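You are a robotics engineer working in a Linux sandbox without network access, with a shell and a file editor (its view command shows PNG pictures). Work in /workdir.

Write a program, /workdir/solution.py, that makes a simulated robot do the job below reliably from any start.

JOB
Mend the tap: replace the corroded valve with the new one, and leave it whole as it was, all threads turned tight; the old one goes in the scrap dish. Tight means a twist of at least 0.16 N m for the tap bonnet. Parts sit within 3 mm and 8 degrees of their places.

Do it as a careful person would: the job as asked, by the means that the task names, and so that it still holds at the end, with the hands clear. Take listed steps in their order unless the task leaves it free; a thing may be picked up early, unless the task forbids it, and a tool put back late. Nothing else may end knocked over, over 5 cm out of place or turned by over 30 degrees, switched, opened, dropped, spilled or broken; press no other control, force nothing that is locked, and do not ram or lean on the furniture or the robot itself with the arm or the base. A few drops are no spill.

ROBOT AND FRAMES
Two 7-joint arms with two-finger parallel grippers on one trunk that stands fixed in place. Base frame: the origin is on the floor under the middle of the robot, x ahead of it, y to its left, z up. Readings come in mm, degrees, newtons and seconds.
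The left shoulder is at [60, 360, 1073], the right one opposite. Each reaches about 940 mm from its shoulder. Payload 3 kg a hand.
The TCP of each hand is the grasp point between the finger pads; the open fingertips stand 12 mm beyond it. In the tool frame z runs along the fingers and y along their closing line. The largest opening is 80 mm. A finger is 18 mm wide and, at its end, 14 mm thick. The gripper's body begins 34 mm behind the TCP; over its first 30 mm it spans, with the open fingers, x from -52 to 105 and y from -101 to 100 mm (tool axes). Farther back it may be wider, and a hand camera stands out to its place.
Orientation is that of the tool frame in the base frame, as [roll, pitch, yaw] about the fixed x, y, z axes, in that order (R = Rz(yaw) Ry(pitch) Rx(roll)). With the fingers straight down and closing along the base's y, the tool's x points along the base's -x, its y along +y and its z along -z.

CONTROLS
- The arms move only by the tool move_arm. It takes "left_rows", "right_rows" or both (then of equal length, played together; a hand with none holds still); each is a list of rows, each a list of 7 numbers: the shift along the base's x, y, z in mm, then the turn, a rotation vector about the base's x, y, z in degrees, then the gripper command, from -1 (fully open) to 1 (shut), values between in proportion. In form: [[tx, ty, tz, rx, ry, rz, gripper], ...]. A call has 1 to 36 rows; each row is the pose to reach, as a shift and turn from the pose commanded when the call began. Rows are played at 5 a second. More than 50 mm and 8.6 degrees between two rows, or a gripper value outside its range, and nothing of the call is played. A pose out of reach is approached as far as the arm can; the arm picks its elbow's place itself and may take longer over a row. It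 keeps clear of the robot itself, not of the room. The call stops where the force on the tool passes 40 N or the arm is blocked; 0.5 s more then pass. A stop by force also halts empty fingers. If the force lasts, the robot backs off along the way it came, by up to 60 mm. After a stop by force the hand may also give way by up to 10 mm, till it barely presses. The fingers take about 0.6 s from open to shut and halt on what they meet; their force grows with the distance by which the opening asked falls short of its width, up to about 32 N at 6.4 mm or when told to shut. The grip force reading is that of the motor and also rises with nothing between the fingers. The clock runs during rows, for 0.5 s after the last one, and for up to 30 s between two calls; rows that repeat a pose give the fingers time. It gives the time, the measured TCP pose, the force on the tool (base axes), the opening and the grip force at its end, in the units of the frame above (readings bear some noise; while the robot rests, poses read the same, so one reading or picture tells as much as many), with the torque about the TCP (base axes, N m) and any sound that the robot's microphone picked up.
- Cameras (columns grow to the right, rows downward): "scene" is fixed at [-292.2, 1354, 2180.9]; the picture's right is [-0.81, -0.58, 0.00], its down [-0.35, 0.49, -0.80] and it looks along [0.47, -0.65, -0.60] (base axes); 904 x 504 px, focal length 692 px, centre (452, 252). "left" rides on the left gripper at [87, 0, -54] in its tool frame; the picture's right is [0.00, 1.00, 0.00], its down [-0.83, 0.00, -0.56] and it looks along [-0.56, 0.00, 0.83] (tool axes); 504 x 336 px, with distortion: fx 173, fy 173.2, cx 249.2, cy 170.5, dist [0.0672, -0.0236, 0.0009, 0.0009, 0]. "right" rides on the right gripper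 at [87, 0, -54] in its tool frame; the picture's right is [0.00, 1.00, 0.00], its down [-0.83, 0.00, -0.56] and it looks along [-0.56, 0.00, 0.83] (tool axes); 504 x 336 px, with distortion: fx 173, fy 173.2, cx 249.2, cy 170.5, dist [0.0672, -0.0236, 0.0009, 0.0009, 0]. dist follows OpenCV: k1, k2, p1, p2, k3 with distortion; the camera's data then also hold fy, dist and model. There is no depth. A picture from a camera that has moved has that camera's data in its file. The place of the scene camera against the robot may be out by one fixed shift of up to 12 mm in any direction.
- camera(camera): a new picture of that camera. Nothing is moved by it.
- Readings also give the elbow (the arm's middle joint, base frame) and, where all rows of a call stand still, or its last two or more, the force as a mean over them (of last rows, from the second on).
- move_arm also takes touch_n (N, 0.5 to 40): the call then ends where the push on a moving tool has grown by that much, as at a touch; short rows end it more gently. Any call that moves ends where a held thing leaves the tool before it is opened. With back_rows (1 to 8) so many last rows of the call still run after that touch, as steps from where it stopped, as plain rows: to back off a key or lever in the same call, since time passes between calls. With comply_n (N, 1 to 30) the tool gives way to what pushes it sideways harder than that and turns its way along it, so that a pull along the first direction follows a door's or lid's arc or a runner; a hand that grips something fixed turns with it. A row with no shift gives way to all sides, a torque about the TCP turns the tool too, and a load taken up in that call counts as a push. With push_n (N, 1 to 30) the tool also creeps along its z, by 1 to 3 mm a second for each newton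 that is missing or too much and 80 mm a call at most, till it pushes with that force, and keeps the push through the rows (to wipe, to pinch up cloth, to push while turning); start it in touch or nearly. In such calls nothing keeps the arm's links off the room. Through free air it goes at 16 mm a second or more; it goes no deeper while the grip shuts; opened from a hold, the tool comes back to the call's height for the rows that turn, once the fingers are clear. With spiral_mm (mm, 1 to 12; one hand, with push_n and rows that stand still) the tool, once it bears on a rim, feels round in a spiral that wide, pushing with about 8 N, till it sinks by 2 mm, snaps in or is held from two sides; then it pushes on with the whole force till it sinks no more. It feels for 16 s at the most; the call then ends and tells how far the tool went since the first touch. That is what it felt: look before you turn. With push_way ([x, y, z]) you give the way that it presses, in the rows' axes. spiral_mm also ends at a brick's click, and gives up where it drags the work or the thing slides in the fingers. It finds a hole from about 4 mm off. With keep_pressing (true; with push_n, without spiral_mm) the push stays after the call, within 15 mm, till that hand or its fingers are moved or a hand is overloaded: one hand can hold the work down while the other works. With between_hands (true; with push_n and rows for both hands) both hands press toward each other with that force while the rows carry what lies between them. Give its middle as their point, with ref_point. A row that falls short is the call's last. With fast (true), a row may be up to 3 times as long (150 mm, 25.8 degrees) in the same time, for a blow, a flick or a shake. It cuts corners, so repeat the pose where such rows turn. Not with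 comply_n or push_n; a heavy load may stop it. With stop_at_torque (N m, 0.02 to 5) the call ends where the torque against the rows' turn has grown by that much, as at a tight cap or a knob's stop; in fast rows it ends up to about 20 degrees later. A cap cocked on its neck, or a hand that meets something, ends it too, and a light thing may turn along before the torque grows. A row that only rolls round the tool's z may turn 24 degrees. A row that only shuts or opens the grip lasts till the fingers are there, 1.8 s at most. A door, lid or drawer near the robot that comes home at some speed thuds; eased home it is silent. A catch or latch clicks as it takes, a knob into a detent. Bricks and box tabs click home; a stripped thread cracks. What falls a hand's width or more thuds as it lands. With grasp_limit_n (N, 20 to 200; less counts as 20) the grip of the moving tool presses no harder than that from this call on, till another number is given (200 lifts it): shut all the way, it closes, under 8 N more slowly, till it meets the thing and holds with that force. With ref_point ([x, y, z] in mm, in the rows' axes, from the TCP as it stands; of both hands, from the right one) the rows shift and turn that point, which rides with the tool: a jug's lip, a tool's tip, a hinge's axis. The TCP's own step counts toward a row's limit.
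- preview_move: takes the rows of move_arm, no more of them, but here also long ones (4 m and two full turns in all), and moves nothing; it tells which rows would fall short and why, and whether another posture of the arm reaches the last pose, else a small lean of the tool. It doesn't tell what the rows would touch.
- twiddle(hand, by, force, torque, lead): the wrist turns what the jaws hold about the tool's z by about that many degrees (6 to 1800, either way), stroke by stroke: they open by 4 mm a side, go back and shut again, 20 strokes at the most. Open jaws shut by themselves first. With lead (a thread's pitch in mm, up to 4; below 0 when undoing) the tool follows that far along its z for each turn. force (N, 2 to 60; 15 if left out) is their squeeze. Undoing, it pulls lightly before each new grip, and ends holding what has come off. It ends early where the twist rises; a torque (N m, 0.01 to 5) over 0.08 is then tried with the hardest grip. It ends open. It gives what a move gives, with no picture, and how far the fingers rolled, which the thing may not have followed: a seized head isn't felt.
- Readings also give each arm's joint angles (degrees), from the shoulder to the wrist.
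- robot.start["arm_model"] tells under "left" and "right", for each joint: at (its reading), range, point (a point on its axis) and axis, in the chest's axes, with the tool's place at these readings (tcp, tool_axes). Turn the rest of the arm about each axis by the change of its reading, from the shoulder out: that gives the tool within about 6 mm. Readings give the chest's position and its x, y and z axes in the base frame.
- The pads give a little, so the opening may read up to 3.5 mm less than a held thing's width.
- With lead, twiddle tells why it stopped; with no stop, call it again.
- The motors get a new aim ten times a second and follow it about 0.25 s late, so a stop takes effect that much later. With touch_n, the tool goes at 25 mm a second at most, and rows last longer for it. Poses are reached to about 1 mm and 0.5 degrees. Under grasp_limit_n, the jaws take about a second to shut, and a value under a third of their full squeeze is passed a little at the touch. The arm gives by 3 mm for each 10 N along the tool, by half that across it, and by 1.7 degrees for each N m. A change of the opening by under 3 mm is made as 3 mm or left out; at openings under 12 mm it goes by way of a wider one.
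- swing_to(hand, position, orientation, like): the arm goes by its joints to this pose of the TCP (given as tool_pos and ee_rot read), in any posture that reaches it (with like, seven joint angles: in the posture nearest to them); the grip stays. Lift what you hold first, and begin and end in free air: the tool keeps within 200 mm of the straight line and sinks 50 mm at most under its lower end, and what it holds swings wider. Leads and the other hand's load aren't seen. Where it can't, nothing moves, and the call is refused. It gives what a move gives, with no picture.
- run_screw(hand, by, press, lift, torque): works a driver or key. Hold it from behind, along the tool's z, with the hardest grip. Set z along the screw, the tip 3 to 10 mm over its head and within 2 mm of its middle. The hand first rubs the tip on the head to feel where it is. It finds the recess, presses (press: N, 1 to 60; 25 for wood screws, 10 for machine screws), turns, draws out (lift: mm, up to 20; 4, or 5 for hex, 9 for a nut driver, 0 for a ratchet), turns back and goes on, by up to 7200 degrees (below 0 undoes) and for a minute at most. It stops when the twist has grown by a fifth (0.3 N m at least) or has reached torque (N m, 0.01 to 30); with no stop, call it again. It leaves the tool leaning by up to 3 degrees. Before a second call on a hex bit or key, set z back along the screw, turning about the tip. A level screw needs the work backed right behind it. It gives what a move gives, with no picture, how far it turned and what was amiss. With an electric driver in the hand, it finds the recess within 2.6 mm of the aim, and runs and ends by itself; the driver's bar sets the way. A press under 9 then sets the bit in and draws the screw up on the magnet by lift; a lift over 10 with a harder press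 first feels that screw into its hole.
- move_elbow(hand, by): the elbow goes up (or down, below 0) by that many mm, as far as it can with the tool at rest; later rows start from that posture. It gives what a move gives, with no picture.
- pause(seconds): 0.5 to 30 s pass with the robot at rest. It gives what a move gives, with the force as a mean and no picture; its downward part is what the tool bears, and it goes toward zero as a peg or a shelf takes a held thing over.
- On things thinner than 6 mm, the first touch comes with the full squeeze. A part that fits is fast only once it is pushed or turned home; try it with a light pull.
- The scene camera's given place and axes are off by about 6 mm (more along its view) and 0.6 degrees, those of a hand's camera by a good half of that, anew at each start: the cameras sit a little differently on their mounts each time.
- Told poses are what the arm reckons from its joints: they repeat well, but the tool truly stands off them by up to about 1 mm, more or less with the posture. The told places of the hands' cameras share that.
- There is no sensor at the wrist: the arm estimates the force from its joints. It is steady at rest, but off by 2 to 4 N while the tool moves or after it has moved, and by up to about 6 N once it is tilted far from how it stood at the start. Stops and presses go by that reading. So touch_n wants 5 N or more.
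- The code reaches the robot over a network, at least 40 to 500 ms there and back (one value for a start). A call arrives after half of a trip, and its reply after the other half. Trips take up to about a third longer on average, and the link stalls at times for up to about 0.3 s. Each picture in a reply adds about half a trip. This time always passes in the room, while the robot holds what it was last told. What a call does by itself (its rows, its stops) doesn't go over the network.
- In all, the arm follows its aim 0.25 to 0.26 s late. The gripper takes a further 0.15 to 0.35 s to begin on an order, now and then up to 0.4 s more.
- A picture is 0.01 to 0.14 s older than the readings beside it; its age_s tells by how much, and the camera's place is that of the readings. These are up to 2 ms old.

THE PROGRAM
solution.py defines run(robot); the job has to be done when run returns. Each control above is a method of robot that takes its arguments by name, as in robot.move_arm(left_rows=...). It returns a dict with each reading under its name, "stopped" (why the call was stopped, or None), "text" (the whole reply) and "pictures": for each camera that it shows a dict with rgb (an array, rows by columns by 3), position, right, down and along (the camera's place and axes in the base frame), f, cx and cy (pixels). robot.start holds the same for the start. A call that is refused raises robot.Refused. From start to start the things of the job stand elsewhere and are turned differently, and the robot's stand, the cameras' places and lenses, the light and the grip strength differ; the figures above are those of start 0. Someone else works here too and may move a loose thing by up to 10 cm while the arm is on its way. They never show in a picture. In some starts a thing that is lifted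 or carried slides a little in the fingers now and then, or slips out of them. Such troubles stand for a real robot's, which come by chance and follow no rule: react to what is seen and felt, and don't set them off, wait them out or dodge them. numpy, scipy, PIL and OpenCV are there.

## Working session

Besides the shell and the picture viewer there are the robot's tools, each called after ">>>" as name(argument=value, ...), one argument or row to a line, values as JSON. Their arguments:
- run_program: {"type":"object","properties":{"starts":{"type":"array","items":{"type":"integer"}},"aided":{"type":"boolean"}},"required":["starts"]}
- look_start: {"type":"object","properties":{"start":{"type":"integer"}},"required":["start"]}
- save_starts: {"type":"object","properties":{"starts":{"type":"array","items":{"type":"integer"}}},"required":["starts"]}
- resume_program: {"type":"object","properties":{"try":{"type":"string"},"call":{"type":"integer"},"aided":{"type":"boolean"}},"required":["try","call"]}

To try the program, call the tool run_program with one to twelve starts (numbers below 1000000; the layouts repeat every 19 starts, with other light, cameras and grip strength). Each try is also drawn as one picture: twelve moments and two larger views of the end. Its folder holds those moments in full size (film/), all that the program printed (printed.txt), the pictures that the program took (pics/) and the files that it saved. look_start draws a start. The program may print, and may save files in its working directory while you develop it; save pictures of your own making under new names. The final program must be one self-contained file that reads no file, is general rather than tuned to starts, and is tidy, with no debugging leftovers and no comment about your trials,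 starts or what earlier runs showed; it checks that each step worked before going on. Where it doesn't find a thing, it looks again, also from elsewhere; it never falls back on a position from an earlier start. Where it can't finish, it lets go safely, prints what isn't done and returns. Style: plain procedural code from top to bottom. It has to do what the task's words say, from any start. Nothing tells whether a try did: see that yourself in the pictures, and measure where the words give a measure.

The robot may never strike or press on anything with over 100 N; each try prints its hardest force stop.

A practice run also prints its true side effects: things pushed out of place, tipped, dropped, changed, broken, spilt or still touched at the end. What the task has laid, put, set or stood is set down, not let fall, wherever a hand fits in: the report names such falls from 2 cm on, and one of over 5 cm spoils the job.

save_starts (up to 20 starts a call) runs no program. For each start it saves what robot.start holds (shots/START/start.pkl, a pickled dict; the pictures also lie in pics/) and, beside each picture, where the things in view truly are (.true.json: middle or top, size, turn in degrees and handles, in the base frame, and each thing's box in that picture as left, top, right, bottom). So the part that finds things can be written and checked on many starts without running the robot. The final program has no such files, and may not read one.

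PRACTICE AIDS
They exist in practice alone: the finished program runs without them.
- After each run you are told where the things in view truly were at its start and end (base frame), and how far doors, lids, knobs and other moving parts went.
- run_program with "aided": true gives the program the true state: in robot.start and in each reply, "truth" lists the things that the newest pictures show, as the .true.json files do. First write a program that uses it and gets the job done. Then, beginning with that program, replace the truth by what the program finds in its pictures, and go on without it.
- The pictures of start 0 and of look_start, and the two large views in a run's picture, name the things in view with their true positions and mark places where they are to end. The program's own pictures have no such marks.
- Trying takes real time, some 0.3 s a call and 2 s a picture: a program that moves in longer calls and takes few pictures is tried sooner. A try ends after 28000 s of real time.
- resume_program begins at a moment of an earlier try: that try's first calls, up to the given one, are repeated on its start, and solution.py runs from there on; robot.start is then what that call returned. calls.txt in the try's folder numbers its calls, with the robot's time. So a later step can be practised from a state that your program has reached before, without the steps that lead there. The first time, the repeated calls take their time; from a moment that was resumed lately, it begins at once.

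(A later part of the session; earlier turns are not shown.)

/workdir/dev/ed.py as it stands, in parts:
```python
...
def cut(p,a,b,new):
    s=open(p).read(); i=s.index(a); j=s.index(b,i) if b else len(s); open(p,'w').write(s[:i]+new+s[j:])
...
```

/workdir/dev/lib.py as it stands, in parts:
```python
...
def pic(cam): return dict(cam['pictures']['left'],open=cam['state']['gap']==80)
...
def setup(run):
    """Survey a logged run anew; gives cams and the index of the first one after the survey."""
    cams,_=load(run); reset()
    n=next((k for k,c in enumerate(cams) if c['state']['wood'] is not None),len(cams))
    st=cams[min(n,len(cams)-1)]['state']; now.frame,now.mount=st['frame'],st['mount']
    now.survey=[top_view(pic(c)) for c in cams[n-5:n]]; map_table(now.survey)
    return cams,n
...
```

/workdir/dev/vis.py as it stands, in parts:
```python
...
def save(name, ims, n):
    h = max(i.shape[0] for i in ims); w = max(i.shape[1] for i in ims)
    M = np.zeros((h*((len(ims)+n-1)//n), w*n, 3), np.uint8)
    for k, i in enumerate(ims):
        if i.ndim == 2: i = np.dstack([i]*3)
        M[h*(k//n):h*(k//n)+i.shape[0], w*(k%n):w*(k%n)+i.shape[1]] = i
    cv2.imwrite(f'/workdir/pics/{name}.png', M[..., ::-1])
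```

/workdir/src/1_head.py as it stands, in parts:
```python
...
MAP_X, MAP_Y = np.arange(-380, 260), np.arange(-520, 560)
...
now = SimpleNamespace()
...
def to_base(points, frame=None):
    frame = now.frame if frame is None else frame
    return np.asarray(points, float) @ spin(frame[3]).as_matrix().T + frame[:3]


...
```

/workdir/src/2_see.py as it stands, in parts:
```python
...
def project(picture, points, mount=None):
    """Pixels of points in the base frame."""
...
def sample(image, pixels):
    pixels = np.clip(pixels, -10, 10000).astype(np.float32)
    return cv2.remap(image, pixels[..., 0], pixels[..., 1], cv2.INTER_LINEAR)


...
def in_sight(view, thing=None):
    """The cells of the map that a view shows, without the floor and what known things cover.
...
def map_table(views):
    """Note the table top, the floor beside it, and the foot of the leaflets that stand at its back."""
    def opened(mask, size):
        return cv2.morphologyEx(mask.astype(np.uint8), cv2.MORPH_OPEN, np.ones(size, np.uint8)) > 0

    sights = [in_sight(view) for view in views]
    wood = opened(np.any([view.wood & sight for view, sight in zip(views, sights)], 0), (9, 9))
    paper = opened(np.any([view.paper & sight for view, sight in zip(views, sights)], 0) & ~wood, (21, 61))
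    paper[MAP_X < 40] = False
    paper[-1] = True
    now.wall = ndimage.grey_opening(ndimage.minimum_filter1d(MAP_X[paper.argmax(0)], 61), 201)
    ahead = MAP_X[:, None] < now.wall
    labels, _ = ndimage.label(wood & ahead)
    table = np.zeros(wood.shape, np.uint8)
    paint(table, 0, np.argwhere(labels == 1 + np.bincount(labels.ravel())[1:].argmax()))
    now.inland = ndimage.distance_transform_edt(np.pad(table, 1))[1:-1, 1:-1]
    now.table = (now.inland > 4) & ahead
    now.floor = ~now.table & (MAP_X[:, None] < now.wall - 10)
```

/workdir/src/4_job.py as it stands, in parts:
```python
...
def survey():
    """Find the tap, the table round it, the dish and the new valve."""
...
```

```bash
cd /workdir; cat src/4_job.py
```

```text
# ---------------------------------------------------------------- finding

def look_over(xy, height, yaw):
    """Take a view of a spot from about this height and yaw; None if the hand can't get there."""
    options = box((0, 40, 80, 120), (0, 40, 80, 160), (0, -30, 30, -60, 60), (0, 20))
    plans = [[[*xy - back * heading(yaw + aside), height + up, yaw + aside, tilt]] for back, up, aside, tilt in options]
    best, spare = choose(plans, abs(options) @ [0.04, 0.04, 0.08, 0.1], now.gap)
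    if spare < 0:
        return None
    travel(plans[best][0], settle=2)
    return top_view(picture())


def notice_moves(view, but):
    """Follow the other things that someone has moved."""
    for thing in THINGS:
        if thing is not but and thing.place is not None:
            quality, place = find(thing, [view])
            if quality > 0.75 and 30 < np.linalg.norm(place[:2] - thing.place[:2]) < 130:
                thing.place[:2] = place[:2]


def locate(thing):
    """Look at a thing where it should be, or else search the table, until views from two sides agree on its place."""
    if not now.held:
        jaws(80)
    fallen = thing.fell_at is not None
    last = thing.fell_at if thing.place is None else thing.place[:2]
    lookouts = [(*last, yaw) for yaw in (-90, 0, 60)] if last is not None else []
    lookouts += LOOKOUTS
    sides = itertools.cycle(np.roll((15, -55, 60, -20, -100), -len(now.tried)))
    views, enough = [], 0.75 if thing is DISH else 0.55
    for _ in range(30):
        guess, thing.place = thing.place, None
        if guess is not None:
            view = look_over(guess[:2], 150 if thing is DISH else guess[2] + thing.height / 2 + 75, next(sides))
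        elif lookouts:
            x, y, yaw = lookouts.pop(0)
            view = look_over(np.array([x, y]), 190, yaw)
        else:
            break
        quality, place = find(thing, [view], fallen) if view else (0, None)
        if quality < enough:
            views = []
            continue
        thing.place = place
        notice_moves(view, thing)
        if views:
            quality, place = find(thing, [view, views[-1]], fallen)
            if quality > enough:
                thing.place = place
                return place
        if guess is not None:
            views.append(view)
    raise Stuck(f'the {thing.name} is not to be found')


def feel_top(pose, highest, lowest, gap=0):
    """The height at which the fingertips meet what is under a pose, or None if they meet nothing."""
    travel(raised(pose, highest + FINGERTIPS + 5 - pose[2]))
    jaws(gap)
    touched = lower(lowest + FINGERTIPS)
    top = measured()[2] - FINGERTIPS
    move(raised(here(), 8))
    return top if touched else None


def over_seat(thing):
    """How far a part stands over its seat on the tap, or None if it isn't there."""
    top = thing.seat + thing.height
    felt = feel_top(np.zeros(5), top + (12 if thing is BONNET else 22), top - 6, 14 if thing is BUSH else 0)
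    return None if felt is None else felt - top


def find_tap():
    """Set the frame to the tap, by pictures and then by a touch on its handle; give the pictures."""
    now.frame, now.mount = np.zeros(4), np.zeros(6)
    move(raised(here(), max(1080 - here()[2], 0)))
    taken, stands = now.robot.start['pictures']['left'], list(STANDS)
    while not spot_tap(taken):
        if not stands:
            raise Stuck('the tap is not to be found')
        move([*stands.pop(0), 1080, 0, -20], settle=2)
        taken = picture()
    pictures = []
    for pose in ([-60, 0, 340, 0, -20], [0, 0, 240, 0, 0], [0, 0, 170, 45, 0], [0, 0, 170, 0, 0], [0, 0, 170, -90, 0]):
        move(pose, settle=3)
        pictures.append(picture())
        count = calibrate(pictures)
    if count < 10:
        raise Stuck('the tap is not seen well enough')
    move([0, 0, 170, -90, 0])
    jaws(0)
    if not lower(TIGHT_TOP):
        raise Stuck('the handle is not felt where it is seen')
    now.frame[2] += measured()[2] - FINGERTIPS - TIGHT_TOP
    move(raised(here(), 15))
    calibrate(pictures, felt=True)
    return pictures


def survey():
    """Find the tap, the table round it, the dish and the new valve."""
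    views = [top_view(taken) for taken in find_tap()]
    map_table(views)
    for thing in (DISH, NEW_VALVE):
        quality, place = max((find(thing, [view]) for view in views), key=lambda fit: fit[0])
        thing.place = place if quality > 0.75 else locate(thing)


# ---------------------------------------------------------------- handling

def opening_for(thing, width):
    return 70 if thing is BONNET else min(width + 22, 80)


def shut_at(pose, opening):
    """Come down to a pose with open jaws and shut them; tell the width of what they hold."""
    jaws(opening)
    if np.linalg.norm((here() - pose)[:3]) > 6:
        travel(raised(pose, 35))
        if lower(pose[2], 4):
            if measured()[2] > pose[2] + 12:
                raise Mishap('the fingers met something on their way down')
            pose = raised(pose, max(measured()[2] + 1.5 - pose[2], 0))
    move(pose, settle=1)
    return jaws(0) + 0.5


def grip(thing, pose, width):
    if abs(shut_at(pose, opening_for(thing, width)) - width) > 3:
        raise Mishap(f'the jaws did not close on the {thing.name}')


def centre(thing, first, last):
    """Grip a standing part from two sides in turn, which brings it onto the hand's axis."""
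    grip(thing, first, 52 if thing is BONNET else thing.width)
    grip(thing, last, thing.width)


def comes_loose():
    """Whether what the jaws hold follows a light pull."""
    before = measured()[2]
    return not move(raised(here(), 8), 2, touch_n=12) and measured()[2] > before + 3


def let_go(thing):
    jaws(opening_for(thing, reading('finger_gap')))
    move(raised(here(), 30))


def pose_over(spot, ground, yaw, tilt):
    """The pose at which the held thing rests on a spot."""
    points = now.load @ attitude([0, 0, 0, yaw, tilt]).as_matrix().T
    return [*spot - points[:, :2].mean(0), ground - points[:, 2].min(), yaw, tilt]


def set_down(pose):
    """Carry the held thing to a pose, lower it until it rests, and let go."""
    thing = now.held
    travel(raised(pose, 35))
    middle = attitude(pose).apply(now.load.mean(0))[:2] + pose[:2]
    if not lower(pose[2] - 25):
        raise Mishap(f'the {thing.name} did not come to rest')
    thing.place, thing.fell_at = np.array([*middle, thing.height / 2, pose[3] + 90, 0]), None
    let_go(thing)


def put_aside(way=0):
    """Set the held thing on a free spot of the table; if it will lie, with its foot about this way."""
    thing, spot, yaws = now.held, free_spot(now.held), np.arange(-180, 91, 15)
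    x, y, z = attitude([0, 0, 0, 0, now.level]).apply(now.foot)
    yaw = thing.yaw if abs(z) > 0.8 else way - np.degrees(np.arctan2(y, x))
    plans = [[pose_over(spot, 0, other, now.level)] for other in yaws]
    best, spare = choose(plans, abs((yaws - yaw + 180) % 360 - 180) / 15, opening_for(thing, thing.width))
    if spare < -20:
        raise Stuck(f'the {thing.name} cannot be set down')
    set_down(plans[best][0])


def grasps(thing):
    """The ways to take a thing as it lies: place on its axis, width, yaw, change of tilt that rights it, cost."""
    yaw, pitch = thing.place[3:]
    if pitch < 25:
        yaws = (yaw + 90, yaw - 90) if thing is BONNET else range(0, 360, 15)
        return [(thing.hold + up - 9, thing.width, other, 0, up / 2) for up in (0, 3, 7) for other in yaws]
    if pitch > 155:
        return [(*thing.waist, other, swing, 0) for other in range(0, 360, 30) for swing in (-90, 90)]
    return [grasp for askew in (0, -15, 15, -30, 30, -45, 45) for side in (-1, 1)
            for grasp in ((*thing.waist, yaw + askew + 90 - 90 * side, side * pitch, abs(askew) / 3),
                          (thing.height / 2, thing.height, yaw + askew / 3 + 90 * side, 0, 4 + abs(askew) / 3))]


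def pick_up(thing):
    """Take a thing from where there is room for the hand, if it can be so as to stand it up."""
    axis = spin(*thing.place[3:]).apply([0, 0, 1])
    ground = max(corners_of(thing, thing.place)[:, 2].min(), 0)
    plans, widths, openings, swings, costs = [], [], [], [], []
    tilts = (0, 10, -10, 20, -20, 40, -35, -55)
    for (along, width, yaw, swing, cost), tilt, slack in itertools.product(grasps(thing), tilts, (22, 10)):
        point = thing.place[:3] + axis * (along - thing.height / 2)
        yaw, tilt = (yaw + 225) % 360 - 225, np.clip(tilt, *tilt_range(max(point[2] + 3, 15)))
        fingers = attitude([0, 0, 0, yaw, tilt]).apply([0, 0, 1])
        tips = -FINGERTIPS * fingers[2] + FINGER_WIDTH / 2 * np.hypot(*fingers[:2])
        x, y, z = point - 6 * fingers
        done = np.clip(tilt + swing, *tilt_range(along + 2)) - tilt
        rights = swing and abs(swing - done) < 22 and thing is not OLD_VALVE
        cost += sum(6 for tried in now.tried if abs(tried[3] - yaw) < 25 and abs(tried[4] - tilt) < 15)
        plans.append([[x, y, max(z, ground + tips + 1), yaw, tilt]])
        widths.append(width)
        openings.append(min(width + slack, 80))
        swings.append(done if rights else 0)
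        costs.append(cost + (abs(swing - done) / 10 if rights else 14 + abs(tilt) / 10) + abs(yaw + 20) / 60 - slack / 2)
    best, spare = choose(plans, np.array(costs), openings, [thing])
    now.tried.append(here() if best is None else plans[best][0])
    if spare < -40:
        raise Mishap(f'the hand cannot get at the {thing.name}')
    width = shut_at(plans[best][0], openings[best])
    if width < 4:
        raise Mishap(f'the jaws did not close on the {thing.name}')
    hold(thing, thing.place, swings[best] if abs(width - widths[best]) < 3 else 0)
    if not comes_loose():
        thing.fell_at = here()[:2]
        let_go(thing)
        raise Mishap(f'the {thing.name} does not come loose')
    now.tried.clear()


def feel_bush(pose):
    """Tell the pitch of the bush by touch, since pictures hardly show on which end it stands."""
    top = feel_top(pose, 28, BUSH.height - 6)
    if top is None:
        raise Mishap('the guide bush is not felt where it is seen')
    if top > BUSH.height + 2.5:
        return 90
    return 180 * (shut_at(raised(pose, 5), 46) < 20)


def undo_thread(height):
    """Turn the bonnet back by whole turns until it gives to a light pull, and hold it."""
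    for _ in range(7):
        for _ in range(2):
            grip(BONNET, [0, 0, height, -135, 0], BONNET.width)
            move([0, 0, height, 45, 0])
            height = min(height + PITCH / 2, BONNET.seat + BONNET.hold)
        if comes_loose():
            now.stack = BONNET.under
            return hold(BONNET, [0, 0, here()[2] - BONNET.hold + BONNET.height / 2, 135, 0])
        move([0, 0, height, 45, 0])
    raise Stuck('the bonnet does not come off')


def take_from_tap(thing):
    """Take hold of a part if it is felt on the tap; tell whether it was."""
    rise = over_seat(thing) if thing.place is None else None
    if rise is not None and thing is BONNET:
        undo_thread(thing.seat + thing.hold + rise)
    elif rise is not None:
        grip(thing, [0, 0, thing.seat + thing.hold + rise, 0, 0], thing.width)
        hold(thing, [0, 0, thing.seat + thing.height / 2 + rise, 0, 0])
    now.stack = thing.under
    return rise is not None


def fetch(thing):
    """Take a part off the table, upright and on the hand's axis; move it first if it lies badly for that."""
    for way in (0, 0, -45, 45) * 3:
        if now.held:
            put_aside(way)
        place = locate(thing)
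        lasts = place[3] + np.arange(-450, 360, 180) if thing is BONNET else np.arange(-180, 91, 15)
        options = box(lasts, (-90, 90))
        plans = [[[*place[:2], thing.hold, yaw, 0] for yaw in np.linspace(last + by, last, 7)] for last, by in options]
        costs = abs(options[:, 0] - thing.yaw) / 30 + abs(options.sum(1) + 45) / 90
        best, spare = choose(plans, costs, opening_for(thing, thing.width), [thing])
        free = spare > 5 and corners_of(thing, place)[:, 2].min() < 3
        if free and thing is BUSH:
            place[4] = feel_bush(plans[best][0])
        if free and place[4] < 25:
            centre(thing, plans[best][0], plans[best][-1])
            return hold(thing, place)
        pick_up(thing)
    raise Stuck(f'the {thing.name} cannot be taken straight')


def put_in(thing):
    """Lower the held part onto the tap, feeling round where it catches, and let go."""
    for offset in [np.zeros(2)] + [1.2 * heading(thing.yaw + way) for way in (180, 0, 240, 60, 120, 300)]:
        move(raised(here(), 4))
        move([*offset, *here()[2:]], settle=3)
        lower(thing.seat + thing.hold - 5, 2)
        if measured()[2] - thing.hold < thing.seat + 4:
            break
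    if measured()[2] - thing.hold > thing.caught:
        raise Mishap(f'the {thing.name} did not go in')
    let_go(thing)


# ---------------------------------------------------------------- the job

def unscrew_bonnet():
    """Undo the tight bonnet; the jaws draw the hand onto the middle of its handle, which tells the tap's axis."""
    height = TIGHT_TOP - BONNET.height + BONNET.hold
    grip(BONNET, [0, 0, height, -90, 0], BONNET.width)
    x = measured()[0]
    move([0, 0, height, 0, 0], settle=3)
    now.frame[:3] = to_base([x, measured()[1], 0])
    move([0, 0, height, 45, 0])
    undo_thread(height + PITCH * 135 / 360)


def clear_away(thing):
    """Stand a part of the tap on the table."""
    if not now.held and not take_from_tap(thing):
        locate(thing)
        pick_up(thing)
    put_aside()


def scrap_old_valve():
    """Set the corroded valve in the dish, and see that it is there. If it fell in, try to set it down anew."""
    locate(DISH)
    if not now.held and not take_from_tap(OLD_VALVE):
        if in_dish(locate(OLD_VALVE)) and (OLD_VALVE.fell_at is None or len(now.tried) > 1):
            return now.tried.clear()
        pick_up(OLD_VALVE)
    options = box((0, -20, 20), (0, -12, 12), range(-90, 31, 15), (0, 10, 20, 30))
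    plans = [[pose_over(DISH.place[:2] + spin(DISH.place[3]).apply([x, y, 0])[:2], DISH_FLOOR, yaw, tilt)]
             for x, y, yaw, tilt in options]
    best, spare = choose(plans, abs(options - [0, 0, -20, 0]) @ [0.1, 0.15, 0.02, 0.2], 30)
    if spare < -40:
        put_aside()
        raise Mishap('the scrap dish is out of reach')
    set_down(plans[best][0])
    locate(DISH)
    if not in_dish(locate(OLD_VALVE)):
        raise Mishap('the corroded valve is not in the dish')


def fit(thing):
    """Put a part from the table onto the tap, and see that it is down on its seat."""
    rise = None if now.held or thing.place is not None else over_seat(thing)
    if rise is None:
        fetch(thing)
        travel([0, 0, thing.under + thing.hold + 12, thing.yaw, 0])
        put_in(thing)
        rise = over_seat(thing)
    for slack in (1.2, 2.5, 2.5):
        if rise is None:
            thing.fell_at = np.zeros(2)
            raise Mishap(f'the {thing.name} is not on the tap')
        if rise < slack:
            now.stack = max(now.stack, thing.seat + thing.height)
            return
        height = thing.seat + thing.hold + rise
        centre(thing, [0, 0, height, -90 - thing.yaw, 0], [0, 0, height, thing.yaw, 0])
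        put_in(thing)
        rise = over_seat(thing)
    take_from_tap(thing)
    raise Mishap(f'the {thing.name} does not go down to its seat')


def screw_down_bonnet():
    """Turn the bonnet until it stands firm against two more twists, and check that it is down."""
    thread = (BONNET.seat + BONNET.height - TIGHT_TOP) / PITCH * 360
    firm = 0
    for _ in range(22):
        yaw = (BONNET.yaw - now.turned + 120) % 180 - 120
        height = BONNET.seat + BONNET.hold - PITCH * min(now.turned + 90, thread) / 360
        grip(BONNET, [0, 0, height, yaw, 0], BONNET.width)
        flat = reading('finger_gap')
        end = yaw - 8 if firm else -135
        brisk = np.clip(thread - 50 - now.turned, 0, yaw - end)
        met = (move([0, 0, height, yaw - brisk, 0], stop_at_torque=TWIST)
               or move([0, 0, height, end, 0], turn=2, stop_at_torque=TWIST))

        # A handle that doesn't follow the hand pries the jaws apart.
        pried = np.degrees(np.arctan2(max(reading('finger_gap') - flat, 0), FINGER_WIDTH))
        stroke = yaw - here()[3] - pried
        now.turned += stroke
        firm = 1 + firm * (stroke < 4) if met or pried > 3 else 0
        if firm > 2:
            let_go(BONNET)
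            top = feel_top(np.zeros(5), now.stack, TIGHT_TOP - 6)
            if top is not None and top < TIGHT_TOP + 1.5:
                return
    raise Stuck('the bonnet does not come tight')


def attempt(step, *arguments):
    """Do a step; after a mishap, draw back and do it again from how things then are."""
    for tries in range(TRIES):
        try:
            if tries:
                draw_back(30)
            return step(*arguments)
        except Mishap as mishap:
            print(f'Mishap: {mishap}.')
    raise Stuck('too many mishaps')


def draw_back(by):
    if not now.held:
        jaws(min(reading('finger_gap') + 22, 80))
    move(raised(here(), by))


def use_hand(hand):
    now.hand, now.gap, now.aim = hand, 80, np.zeros(5)
    start_from_reading()


def park_right_hand():
    use_hand('right')
    move(raised(here(), max(1100 - here()[2], 0)))
    move([380, -480, 1150, 0, 0])
    use_hand('left')


def run(robot):
    now.robot, now.reply, now.held, now.wood = robot, robot.start, None, None
    now.frame, now.mount, now.stack = np.zeros(4), np.zeros(6), TIGHT_TOP
    now.floor, now.tried, now.turned = np.zeros((len(MAP_X), len(MAP_Y)), bool), [], 0
    for thing in THINGS:
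        thing.place = thing.fell_at = None
    steps = [('make room for the left arm', park_right_hand),
             ('find the tap, the dish and the new valve', survey),
             ('unscrew the bonnet', unscrew_bonnet),
             ('take off the bonnet', clear_away, BONNET),
             ('take out the guide bush', clear_away, BUSH),
             ('put the corroded valve in the dish', scrap_old_valve),
             ('put in the new valve', fit, NEW_VALVE),
             ('put back the guide bush', fit, BUSH),
             ('put on the bonnet', fit, BONNET),
             ('screw the bonnet tight', screw_down_bonnet)]
    try:
        while steps:
            attempt(*steps[0][1:])
            steps.pop(0)
        print('The tap is mended.')
    except (Stuck, robot.Refused) as trouble:
        print(f'Stopped: {trouble}. Not done: {"; ".join(step[0] for step in steps)}.')
    with contextlib.suppress(Stuck, robot.Refused):
        if now.held:
            put_aside()
    with contextlib.suppress(Stuck, robot.Refused):
        if now.held:
            lower(0)
            let_go(now.held)
        draw_back(100)
```

```bash
cd /workdir; cat dev/ed.py dev/tail.py dev/stress.py dev/lib.py dev/maps.py dev/sm.py; ls runs | tail -30
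```

```text
def sub(p,a,b):
    s=open(p).read(); assert s.count(a)==1,(p,a,s.count(a)); open(p,'w').write(s.replace(a,b))
def cut(p,a,b,new):
    s=open(p).read(); i=s.index(a); j=s.index(b,i) if b else len(s); open(p,'w').write(s[:i]+new+s[j:])
H,S,M,J=['/workdir/src/'+n for n in('1_head.py','2_see.py','3_move.py','4_job.py')]


# ================================================================ development only
import sys as _sys, pickle as _pickle, traceback as _tb, time as _time
_LOG, _TRACE, _DEPTH = [], [], [0]
def _s(v):
    if isinstance(v, SimpleNamespace): return getattr(v, 'name', 'view')
    if isinstance(v, (float, np.floating)): return '%.2f' % v
    if isinstance(v, np.ndarray): return '[' + ' '.join('%.1f' % x for x in v.ravel()[:10]) + ']' if v.size <= 40 else 'arr'
    if isinstance(v, (list, tuple)): return '(' + ' '.join(map(_s, v)) + ')' if len(v) < 8 else 'list%d' % len(v)
    if isinstance(v, dict): return 'dict'
    return getattr(v, '__name__', str(v))
def _t(text): _TRACE.append('%6.1f %s%s' % (now.reply['time'] if hasattr(now, 'reply') else 0, ' ' * _DEPTH[0], text))
def _wrap(name):
    f = globals()[name]
    def g(*a, **k):
        if name == 'find' and _sys._getframe(1).f_code.co_name == 'notice_moves': return f(*a, **k)
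        quiet = name in _QUIET
        if not quiet: _t('> %s %s' % (name, ' '.join(map(_s, a))))
        _DEPTH[0] += 1
        t0 = _time.process_time()
        try:
            r = f(*a, **k)
        except Exception as e:
            _DEPTH[0] -= 1; _t('! %s %r' % (name, e)); raise
        _DEPTH[0] -= 1
        if quiet or r is not None: _t('< %s %s = %s (%.1fs)' % (name, ' '.join(map(_s, a)) if quiet else '', _s(r), _time.process_time() - t0))
        return r
    g.__name__ = name
    globals()[name] = g
_QUIET = ('find', 'choose', 'spot_tap', 'free_spot')
_SKIP = ('opening_for', 'pose_over', 'grasps', 'notice_moves')
_FIRST = free_spot.__code__.co_firstlineno
for _n, _f in list(globals().items()):
    if getattr(_f, '__code__', None) and not _n.startswith('_') and _n != 'run' and _n not in _SKIP and _f.__code__.co_filename == _s.__code__.co_filename and (_n in _QUIET or _f.__code__.co_firstlineno > _FIRST):
        _wrap(_n)
class _Proxy:
    def __init__(self, robot):
        self._r, self.start, self.Refused, self._n = robot, robot.start, robot.Refused, 0
    def __getattr__(self, name):
        def call(**k):
            r = getattr(self._r, name)(**k)
            self._n += 1
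            if name == 'camera':
                state = {a: (dict(b) if isinstance(b, dict) else np.copy(b) if isinstance(b, np.ndarray) else b) for a, b in vars(now).items() if a in ('frame', 'mount', 'wood', 'neutral', 'stack', 'gap')}
                state['places'] = {t.name: None if t.place is None else t.place.copy() for t in THINGS}
                _LOG.append(('cam', dict(r, pose=now.reply, state=state, call=self._n)))
                tr = ['%s %s y%d t%d' % (t['name'], _s(from_base(t['centre'])), t['yaw'] - now.frame[3], t['tilt']) for t in r.get('truth') or [] if t['name'] in ('new valve', 'corroded valve', 'guide bush', 'tap bonnet', 'scrap dish') and 'centre' in t]
                _t('#%d CAM%d %s' % (self._n, sum(t == 'cam' for t, _ in _LOG) - 1, '; '.join(tr)))
            elif name != 'preview_move':
                _LOG.append((name, r))
                old, now.reply = now.reply, r
                extra = [l for l in r['text'].split('\n') if l.strip() and not l.startswith(('left_', 'right_', 'chest', 'time', 'left joints', 'right joints'))]
                rows = k.get(now.hand + '_rows')
                m = measured()
                err = _s(np.array(reading('tool_pos')) - now.aim[:3] - rows[-1][:3]) if rows and not r['stopped'] else ''
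                _t('#%d %s e%s g%.1f F%s T%.2f %s %s' % (self._n, _s(m), err, reading('finger_gap'), _s(np.array(reading('wrist_force'))), reading('torque')[2], (r['stopped'] or '')[:60], ' | '.join(extra)[:int(1e3)]))
            elif 'fall short' in r['text']:
                _t('#%d preview %s' % (self._n, r['text'][:150].replace('\n', ' ')))
            return r
        return call
_run = run
def run(robot):
    _LOG.append(('start', robot.start))
    try:
        _run(_Proxy(robot))
    except Exception:
        print(_tb.format_exc()[-900:])
    finally:
        _LOG.append(('maps', {a: getattr(now, a, None) for a in ('wall', 'table', 'floor', 'inland')}))
        _LOG[-1][1]['inland'] = None if _LOG[-1][1]['inland'] is None else _LOG[-1][1]['inland'].astype(np.float16)
        _pickle.dump(_LOG, open('log.pkl', 'wb'))
        open('trace.txt', 'w').write('\n'.join(_TRACE) + '\n')


# ================================================================ development only: own drops, to test the recovery
_rng = np.random.default_rng()
_move = move
_left = {'new valve': 1, 'guide bush': 3, 'bonnet': 2, 'corroded valve': 2}
def move(pose, *a, **k):
    thing, start = now.held, here()
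    way = np.array(pose, float) - start
    if thing and not k and _left[thing.name] and np.linalg.norm(way[:3]) > 20 and _rng.random() < (0.6 if thing.name.endswith('valve') else 0.35):
        _left[thing.name] -= 1
        f = _rng.uniform(0.2, 1)
        _move(start + way * max(f - 25 / np.linalg.norm(way[:3]), 0))
        now.gap, now.held = min(reading('finger_gap') + 16, 80), None
        _t('DROP %s %s' % (thing.name, _s(here())))
        _move(start + way * f, settle=2)
        thing.fell_at = here()[:2]
        raise Mishap('own drop of the ' + thing.name)
    return _move(pose, *a, **k)
import sys,glob,json,pickle,time
from vis import save, logpics, start
exec(''.join(open(f).read() for f in sorted(glob.glob('/workdir/src/[0-9]_*.py'))))
NAME={'tap bonnet':BONNET,'guide bush':BUSH,'new valve':NEW_VALVE,'corroded valve':OLD_VALVE,'scrap dish':DISH}
def reset():
    now.frame=np.array([0,0,740,0.]); now.mount=np.zeros(6); now.wood=None; now.neutral=None; now.floor=np.zeros((len(MAP_X),len(MAP_Y)),bool); now.stack=134; now.held=None
    for t in THINGS: t.place=None
def load(run):
    L=pickle.load(open(f'/workdir/runs/{run}/log.pkl','rb'))
    return [r for t,r in L if t=='cam'],L[-1][1]
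def pic(cam): return dict(cam['pictures']['left'],open=cam['state']['gap']==80)
def truth_of(cam,name):
    for t in cam.get('truth') or []:
        if t['name']==name and 'centre' in t: return t
def true_place(t):
    return np.r_[from_base(t['centre']),t['yaw']-now.frame[3]+90*(t['name']=='tap bonnet'),t['tilt']]
def setup(run):
    """Survey a logged run anew; gives cams and the index of the first one after the survey."""
    cams,_=load(run); reset()
    n=next((k for k,c in enumerate(cams) if c['state']['wood'] is not None),len(cams))
    st=cams[min(n,len(cams)-1)]['state']; now.frame,now.mount=st['frame'],st['mount']
    now.survey=[top_view(pic(c)) for c in cams[n-5:n]]; map_table(now.survey)
    return cams,n
def set_truth(cams,k):
    now.stack=cams[k]['state']['stack']
    for name,thing in NAME.items():
        ts=[t for c in cams[:k+1] for t in [truth_of(c,name)] if t]
        thing.place=true_place(ts[-1]) if ts and ts[-1]['centre'][2]<780 else None
def colours(v): return (np.clip(np.dstack([v.brass+v.white,v.green+v.white,v.grey])+v.wood[...,None]*.2,0,1)*255*v.seen[...,None]).astype(np.uint8)
from lib import *
ims=[]
for run in sys.argv[1:]:
    cams,m=load(run); im=np.dstack([m['table']*120,m['table']*90,m['floor']*90]).astype(np.uint8)
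    c=[c for c in cams if c['state']['wood'] is not None][0]; now.frame=c['state']['frame']; now.stack=102
    for t in THINGS: t.place=c['state']['places'][t.name]
    g=box(MAP_X[::10],MAP_Y[::10]); ok=np.all([in_reach(np.c_[g,np.full(len(g),20),np.full(len(g),y),np.zeros(len(g))]) for y in(-90,0)],0)
    for x,y in (g[ok]-MAP_CORNER).astype(int): im[x:x+3,y:y+3]=(0,255,0)
    for _,cs in obstacles(): cv2.fillConvexPoly(im,cv2.convexHull((cs[:,:2]-MAP_CORNER)[:,::-1].astype(np.int32)),(255,255,255))
    ims.append(cv2.resize(im[::-1,::-1],None,fx=.4,fy=.4,interpolation=cv2.INTER_AREA))
save('a',ims,2)
import sys,re,glob
for f in sorted(glob.glob(f'/workdir/runs/{sys.argv[1]}_*/trace.txt')):
    out=[]; stack=[]; cur=None
    for l in open(f):
        m=re.match(r' *([\d.]+) ( *)([>#<!])(.*)',l)
        if not m: continue
        t,d,k,r=float(m[1]),len(m[2]),m[3],m[4].strip()
        if k=='>':
            stack=stack[:d]+[r]; n=r.split()[0]
            if n in('set_down','put_in'): out.append(' set' if n=='set_down' else ' put:'+r.split()[1][:3])
        elif k=='#' and 'stopped in row' in r and d and len(stack)>=d:
            n=stack[d-1].split()[0]; z=float(r.split('[')[1].split()[2])
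            if n in('set_down','put_in'): out.append(' %.1f'%z)
            if 'screw_down' in n: out.append(' TQ yaw %s T%s'%(r.split('[')[1].split()[3],re.search(r' T(-?[\d.]+)',r)[1]))
            if 'left the tool' in r: out.append(' SLIP@%.0f'%t)
        elif k=='<' and r.startswith('feel_top'): out.append(' top%s'%r.split('=')[1].split()[0][:5])
        elif k=='!' and (not out or not out[-1].startswith(' !')): out.append(' !%.0f'%t)
    print(f.split('/')[-2][9:],''.join(out))
025_start1
025_start2
025_start3
025_start4
025_start5
025_start6
025_start7
026_start10
026_start11
026_start12
026_start13
026_start14
026_start15
026_start16
026_start6
026_start8
026_start9
027_start1
027_start11
027_start13
027_start14
027_start16
027_start17
027_start18
027_start2
027_start3
027_start7
027_start8
027_start9
028_start3
```

View /workdir/start0/pics/000_scene.png

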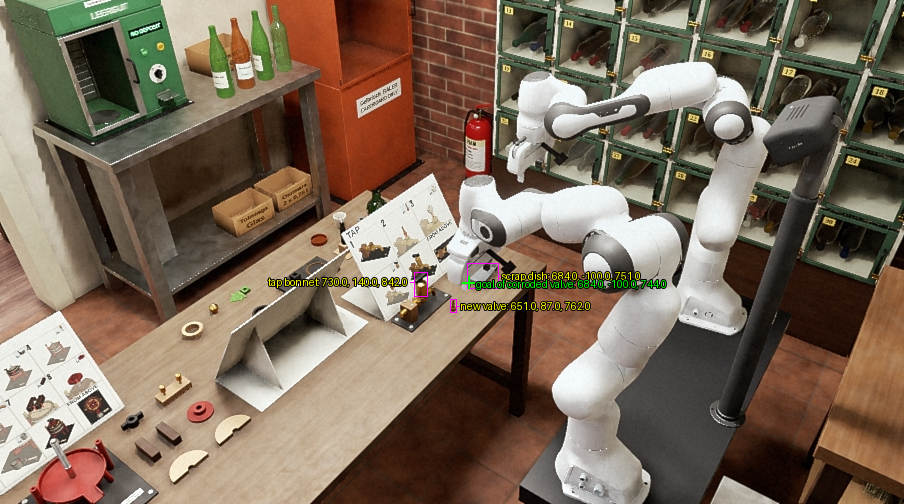

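```bash
cd /workdir/dev; cat > w5.py <<'E'
from lib import *
ims=[]
for run in sys.argv[1:]:
    cams,n=setup(run)
    for v,c in zip(now.survey[:2],cams[n-5:n-3]):
        p=pic(c)
        x, y, z = np.broadcast_arrays(MAP_X[:, None], MAP_Y, 0)
        im=sample(p['rgb'],project(p,to_base(np.stack([x,y,z],-1))))*v.seen[...,None]
        im=np.ascontiguousarray(im)
        for j,w in enumerate(now.wall): im[int(w-MAP_X[0]),j]=(255,0,0)
        ims.append(cv2.resize(im[::-1,::-1],None,fx=.6,fy=.6,interpolation=cv2.INTER_AREA))
save('a',ims,2)
E
python w5.py 027_start13 027_start9 027_start2
```

```text
(no output)
```

View /workdir/pics/a.png

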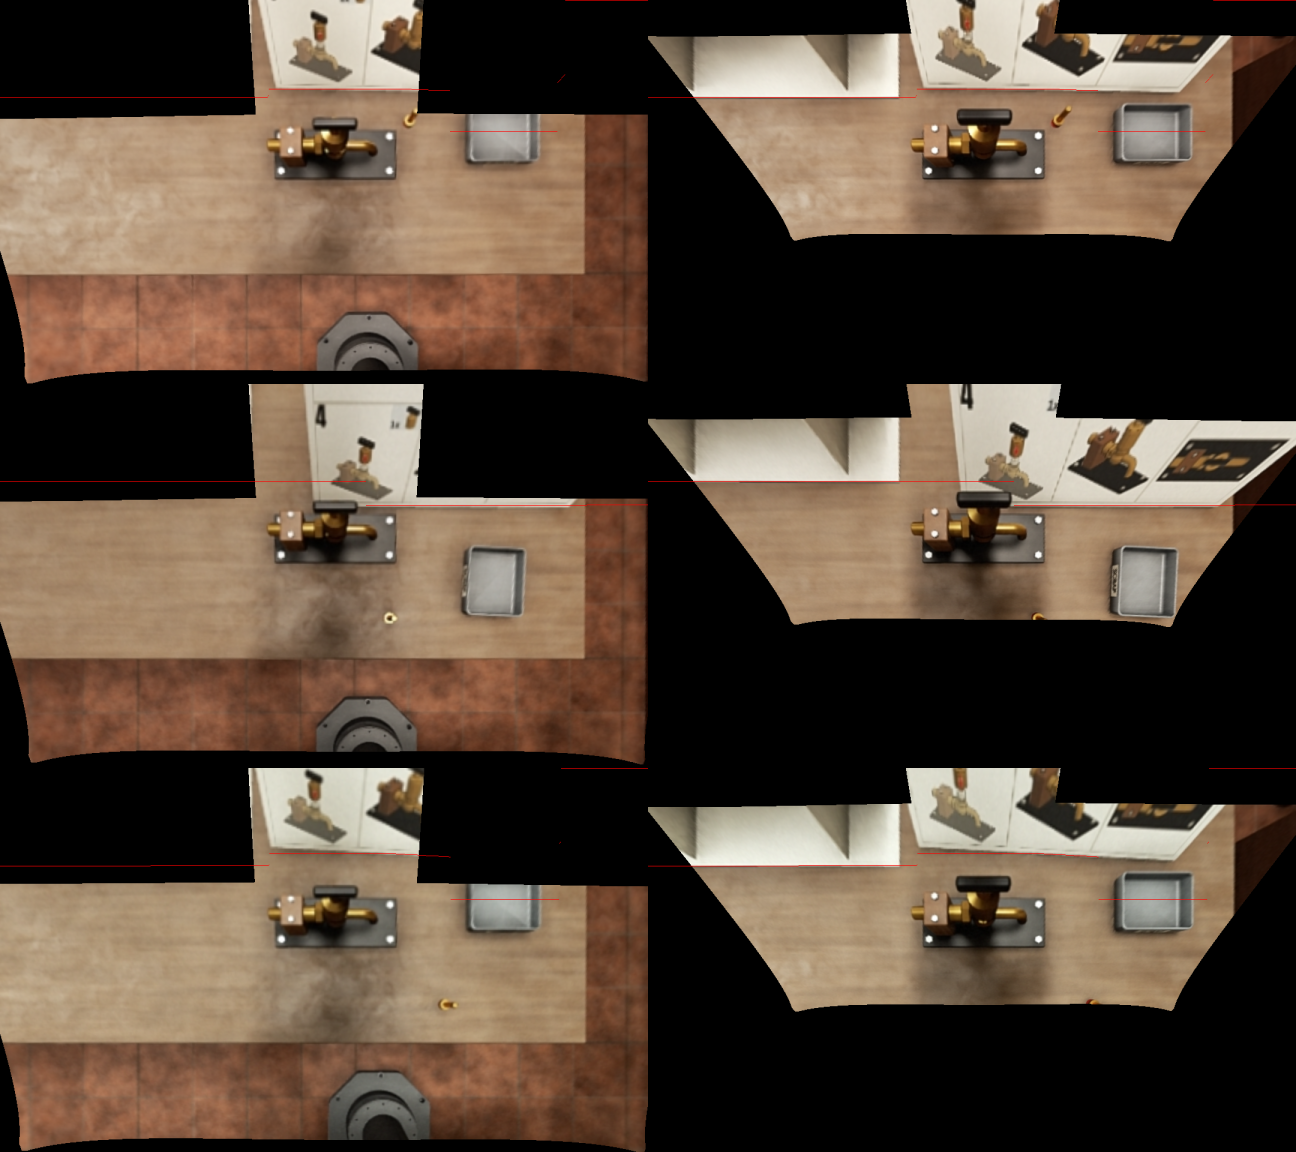

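```bash
cd /workdir/dev; cp -r ../src src_v4; python - <<'E'
from ed import *
cut(S,"    paper = opened(np.any([view.paper","    ahead = MAP_X", '''    paper = opened(np.any([view.paper & sight for view, sight in zip(views, sights)], 0) & ~wood, (21, 61))
    paper[MAP_X < 40] = False

    # A leaflet goes on sideways until wood shows, and it is wider than the dish.
    paper = opened(ndimage.binary_propagation(paper, np.ones((1, 3)), ~wood), (21, 181))
    paper[-1] = True
    now.wall = ndimage.grey_opening(ndimage.minimum_filter1d(MAP_X[paper.argmax(0)], 31), 201)
''')
E
cat > w5.py <<'E'
from lib import *
import os
ims=[]
runs={}
for r in sorted(glob.glob('/workdir/runs/02[2-7]_*/log.pkl')):
    n=r.split('/')[-2]; runs[int(n.split('start')[1])%19]=n
print(sorted(runs))
for lay in sorted(runs):
    cams,n=setup(runs[lay])
    v,c=now.survey[1],cams[n-4]
    p=pic(c)
    x, y, z = np.broadcast_arrays(MAP_X[:, None], MAP_Y, 0)
    im=sample(p['rgb'],project(p,to_base(np.stack([x,y,z],-1))))*v.seen[...,None]
    im=np.ascontiguousarray(im)
    im[~now.table]=im[~now.table]*0.6+[0,0,60]
    for j,w in enumerate(now.wall): im[int(w-MAP_X[0])-1:int(w-MAP_X[0])+2,j]=(255,0,0)
    ims.append(cv2.resize(im[150:][::-1,::-1],None,fx=.36,fy=.36,interpolation=cv2.INTER_AREA))
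save('a',ims,4)
E
python w5.py
```

```text
[0, 1, 2, 3, 4, 5, 6, 7, 8, 9, 10, 11, 12, 13, 14, 15, 16, 17, 18]
```

View /workdir/pics/a.png

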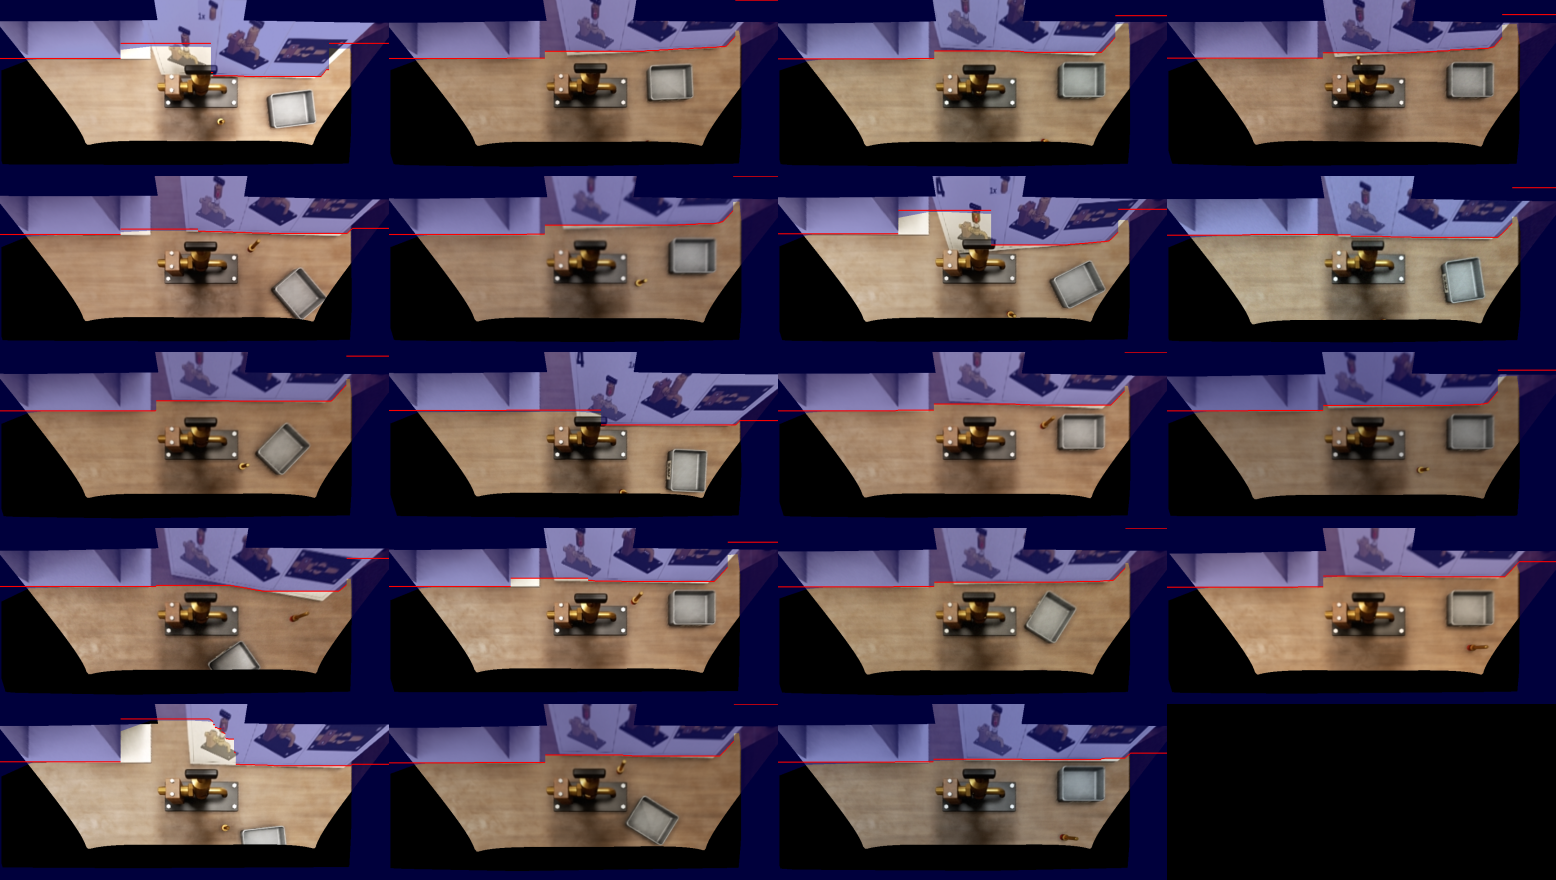

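```bash
cd /workdir/dev; cat > w6.py <<'E'
from lib import *
runs={}
for r in sorted(glob.glob('/workdir/runs/02[2-7]_*/log.pkl')):
    n=r.split('/')[-2]; runs[int(n.split('start')[1])%19]=n
ims=[]
for lay in map(int,sys.argv[1:]):
    cams,n=setup(runs[lay]); now.floor[:]=False
    views=now.survey; sights=[in_sight(v) for v in views]
    wood=np.any([v.wood&s for v,s in zip(views,sights)],0)
    paper=np.any([v.paper&s for v,s in zip(views,sights)],0)
    seen=np.any(sights,0)
    im=np.dstack([wood*200,paper*200,seen*80]).astype(np.uint8)
    ims.append(cv2.resize(im[300:][::-1,::-1],None,fx=.7,fy=.7,interpolation=cv2.INTER_AREA))
save('a',ims,2)
E
python w6.py 0 6 16 4 13 9 12 2
```

```text
(no output)
```

View /workdir/pics/a.png

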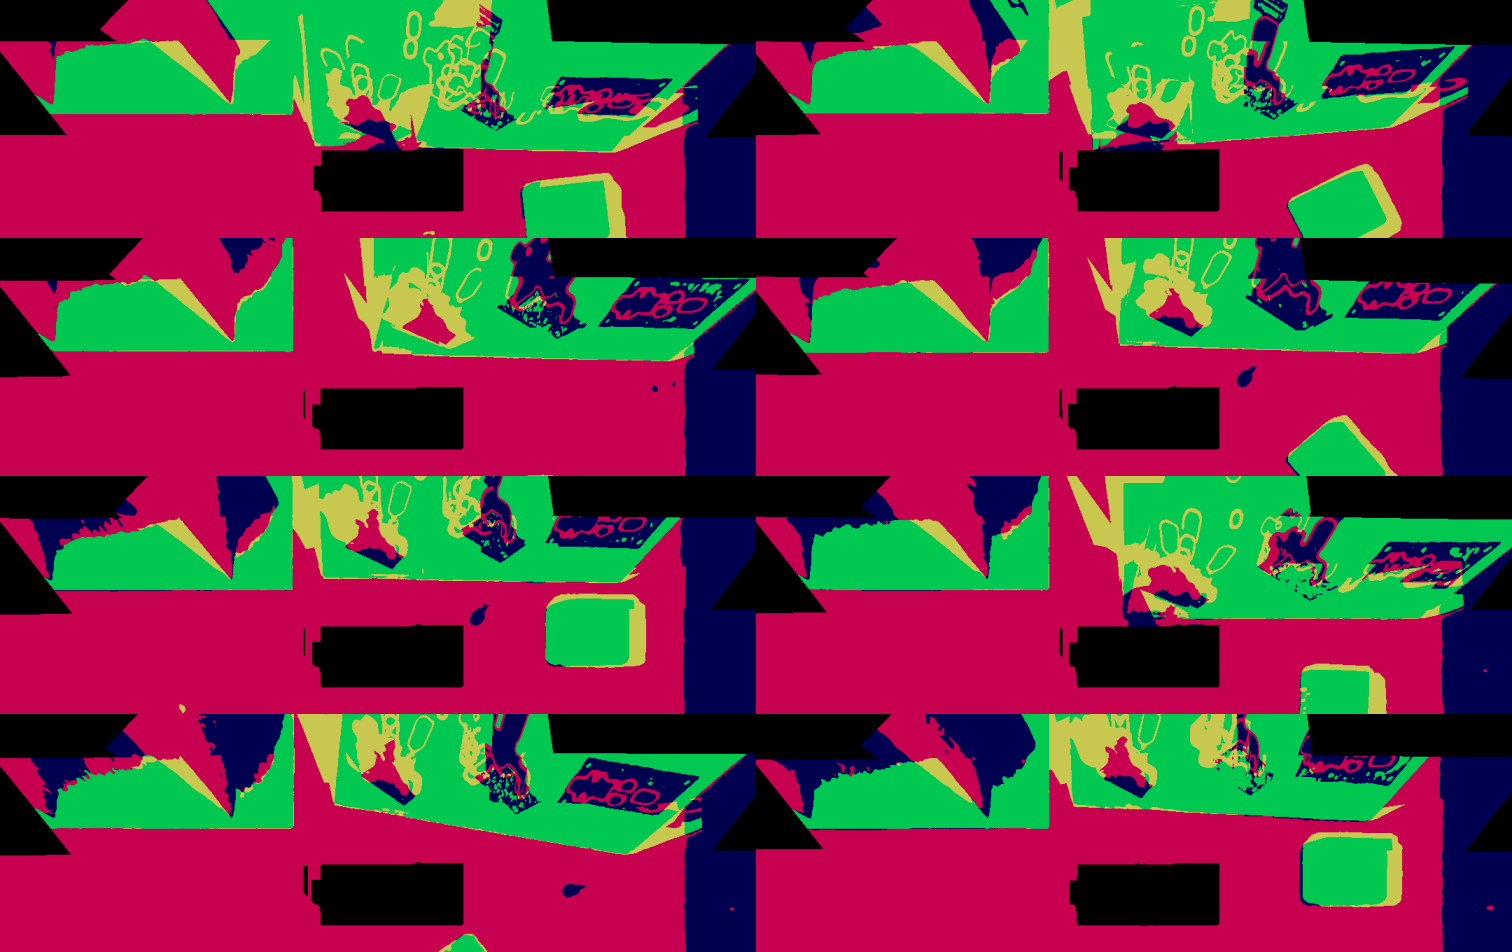

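```bash
cd /workdir/dev; python - <<'E'
from ed import *
cut(S,"    paper = opened(np.any([view.paper","    ahead = MAP_X", '''    paper = opened(np.any([view.paper & sight for view, sight in zip(views, sights)], 0) & ~wood, (7, 7))
    paper[MAP_X < 40] = False

    # The dish is as pale as a leaflet, but narrower.
    labels, _ = ndimage.label(paper)
    widths = np.array([0] + [columns.stop - columns.start for _, columns in ndimage.find_objects(labels)])
    paper = widths[labels] > 170
    paper[-1] = True
    now.wall = ndimage.grey_opening(ndimage.minimum_filter1d(MAP_X[paper.argmax(0)], 41), 201)
''')
E
python w5.py
```

```text
[0, 1, 2, 3, 4, 5, 6, 7, 8, 9, 10, 11, 12, 13, 14, 15, 16, 17, 18]
```

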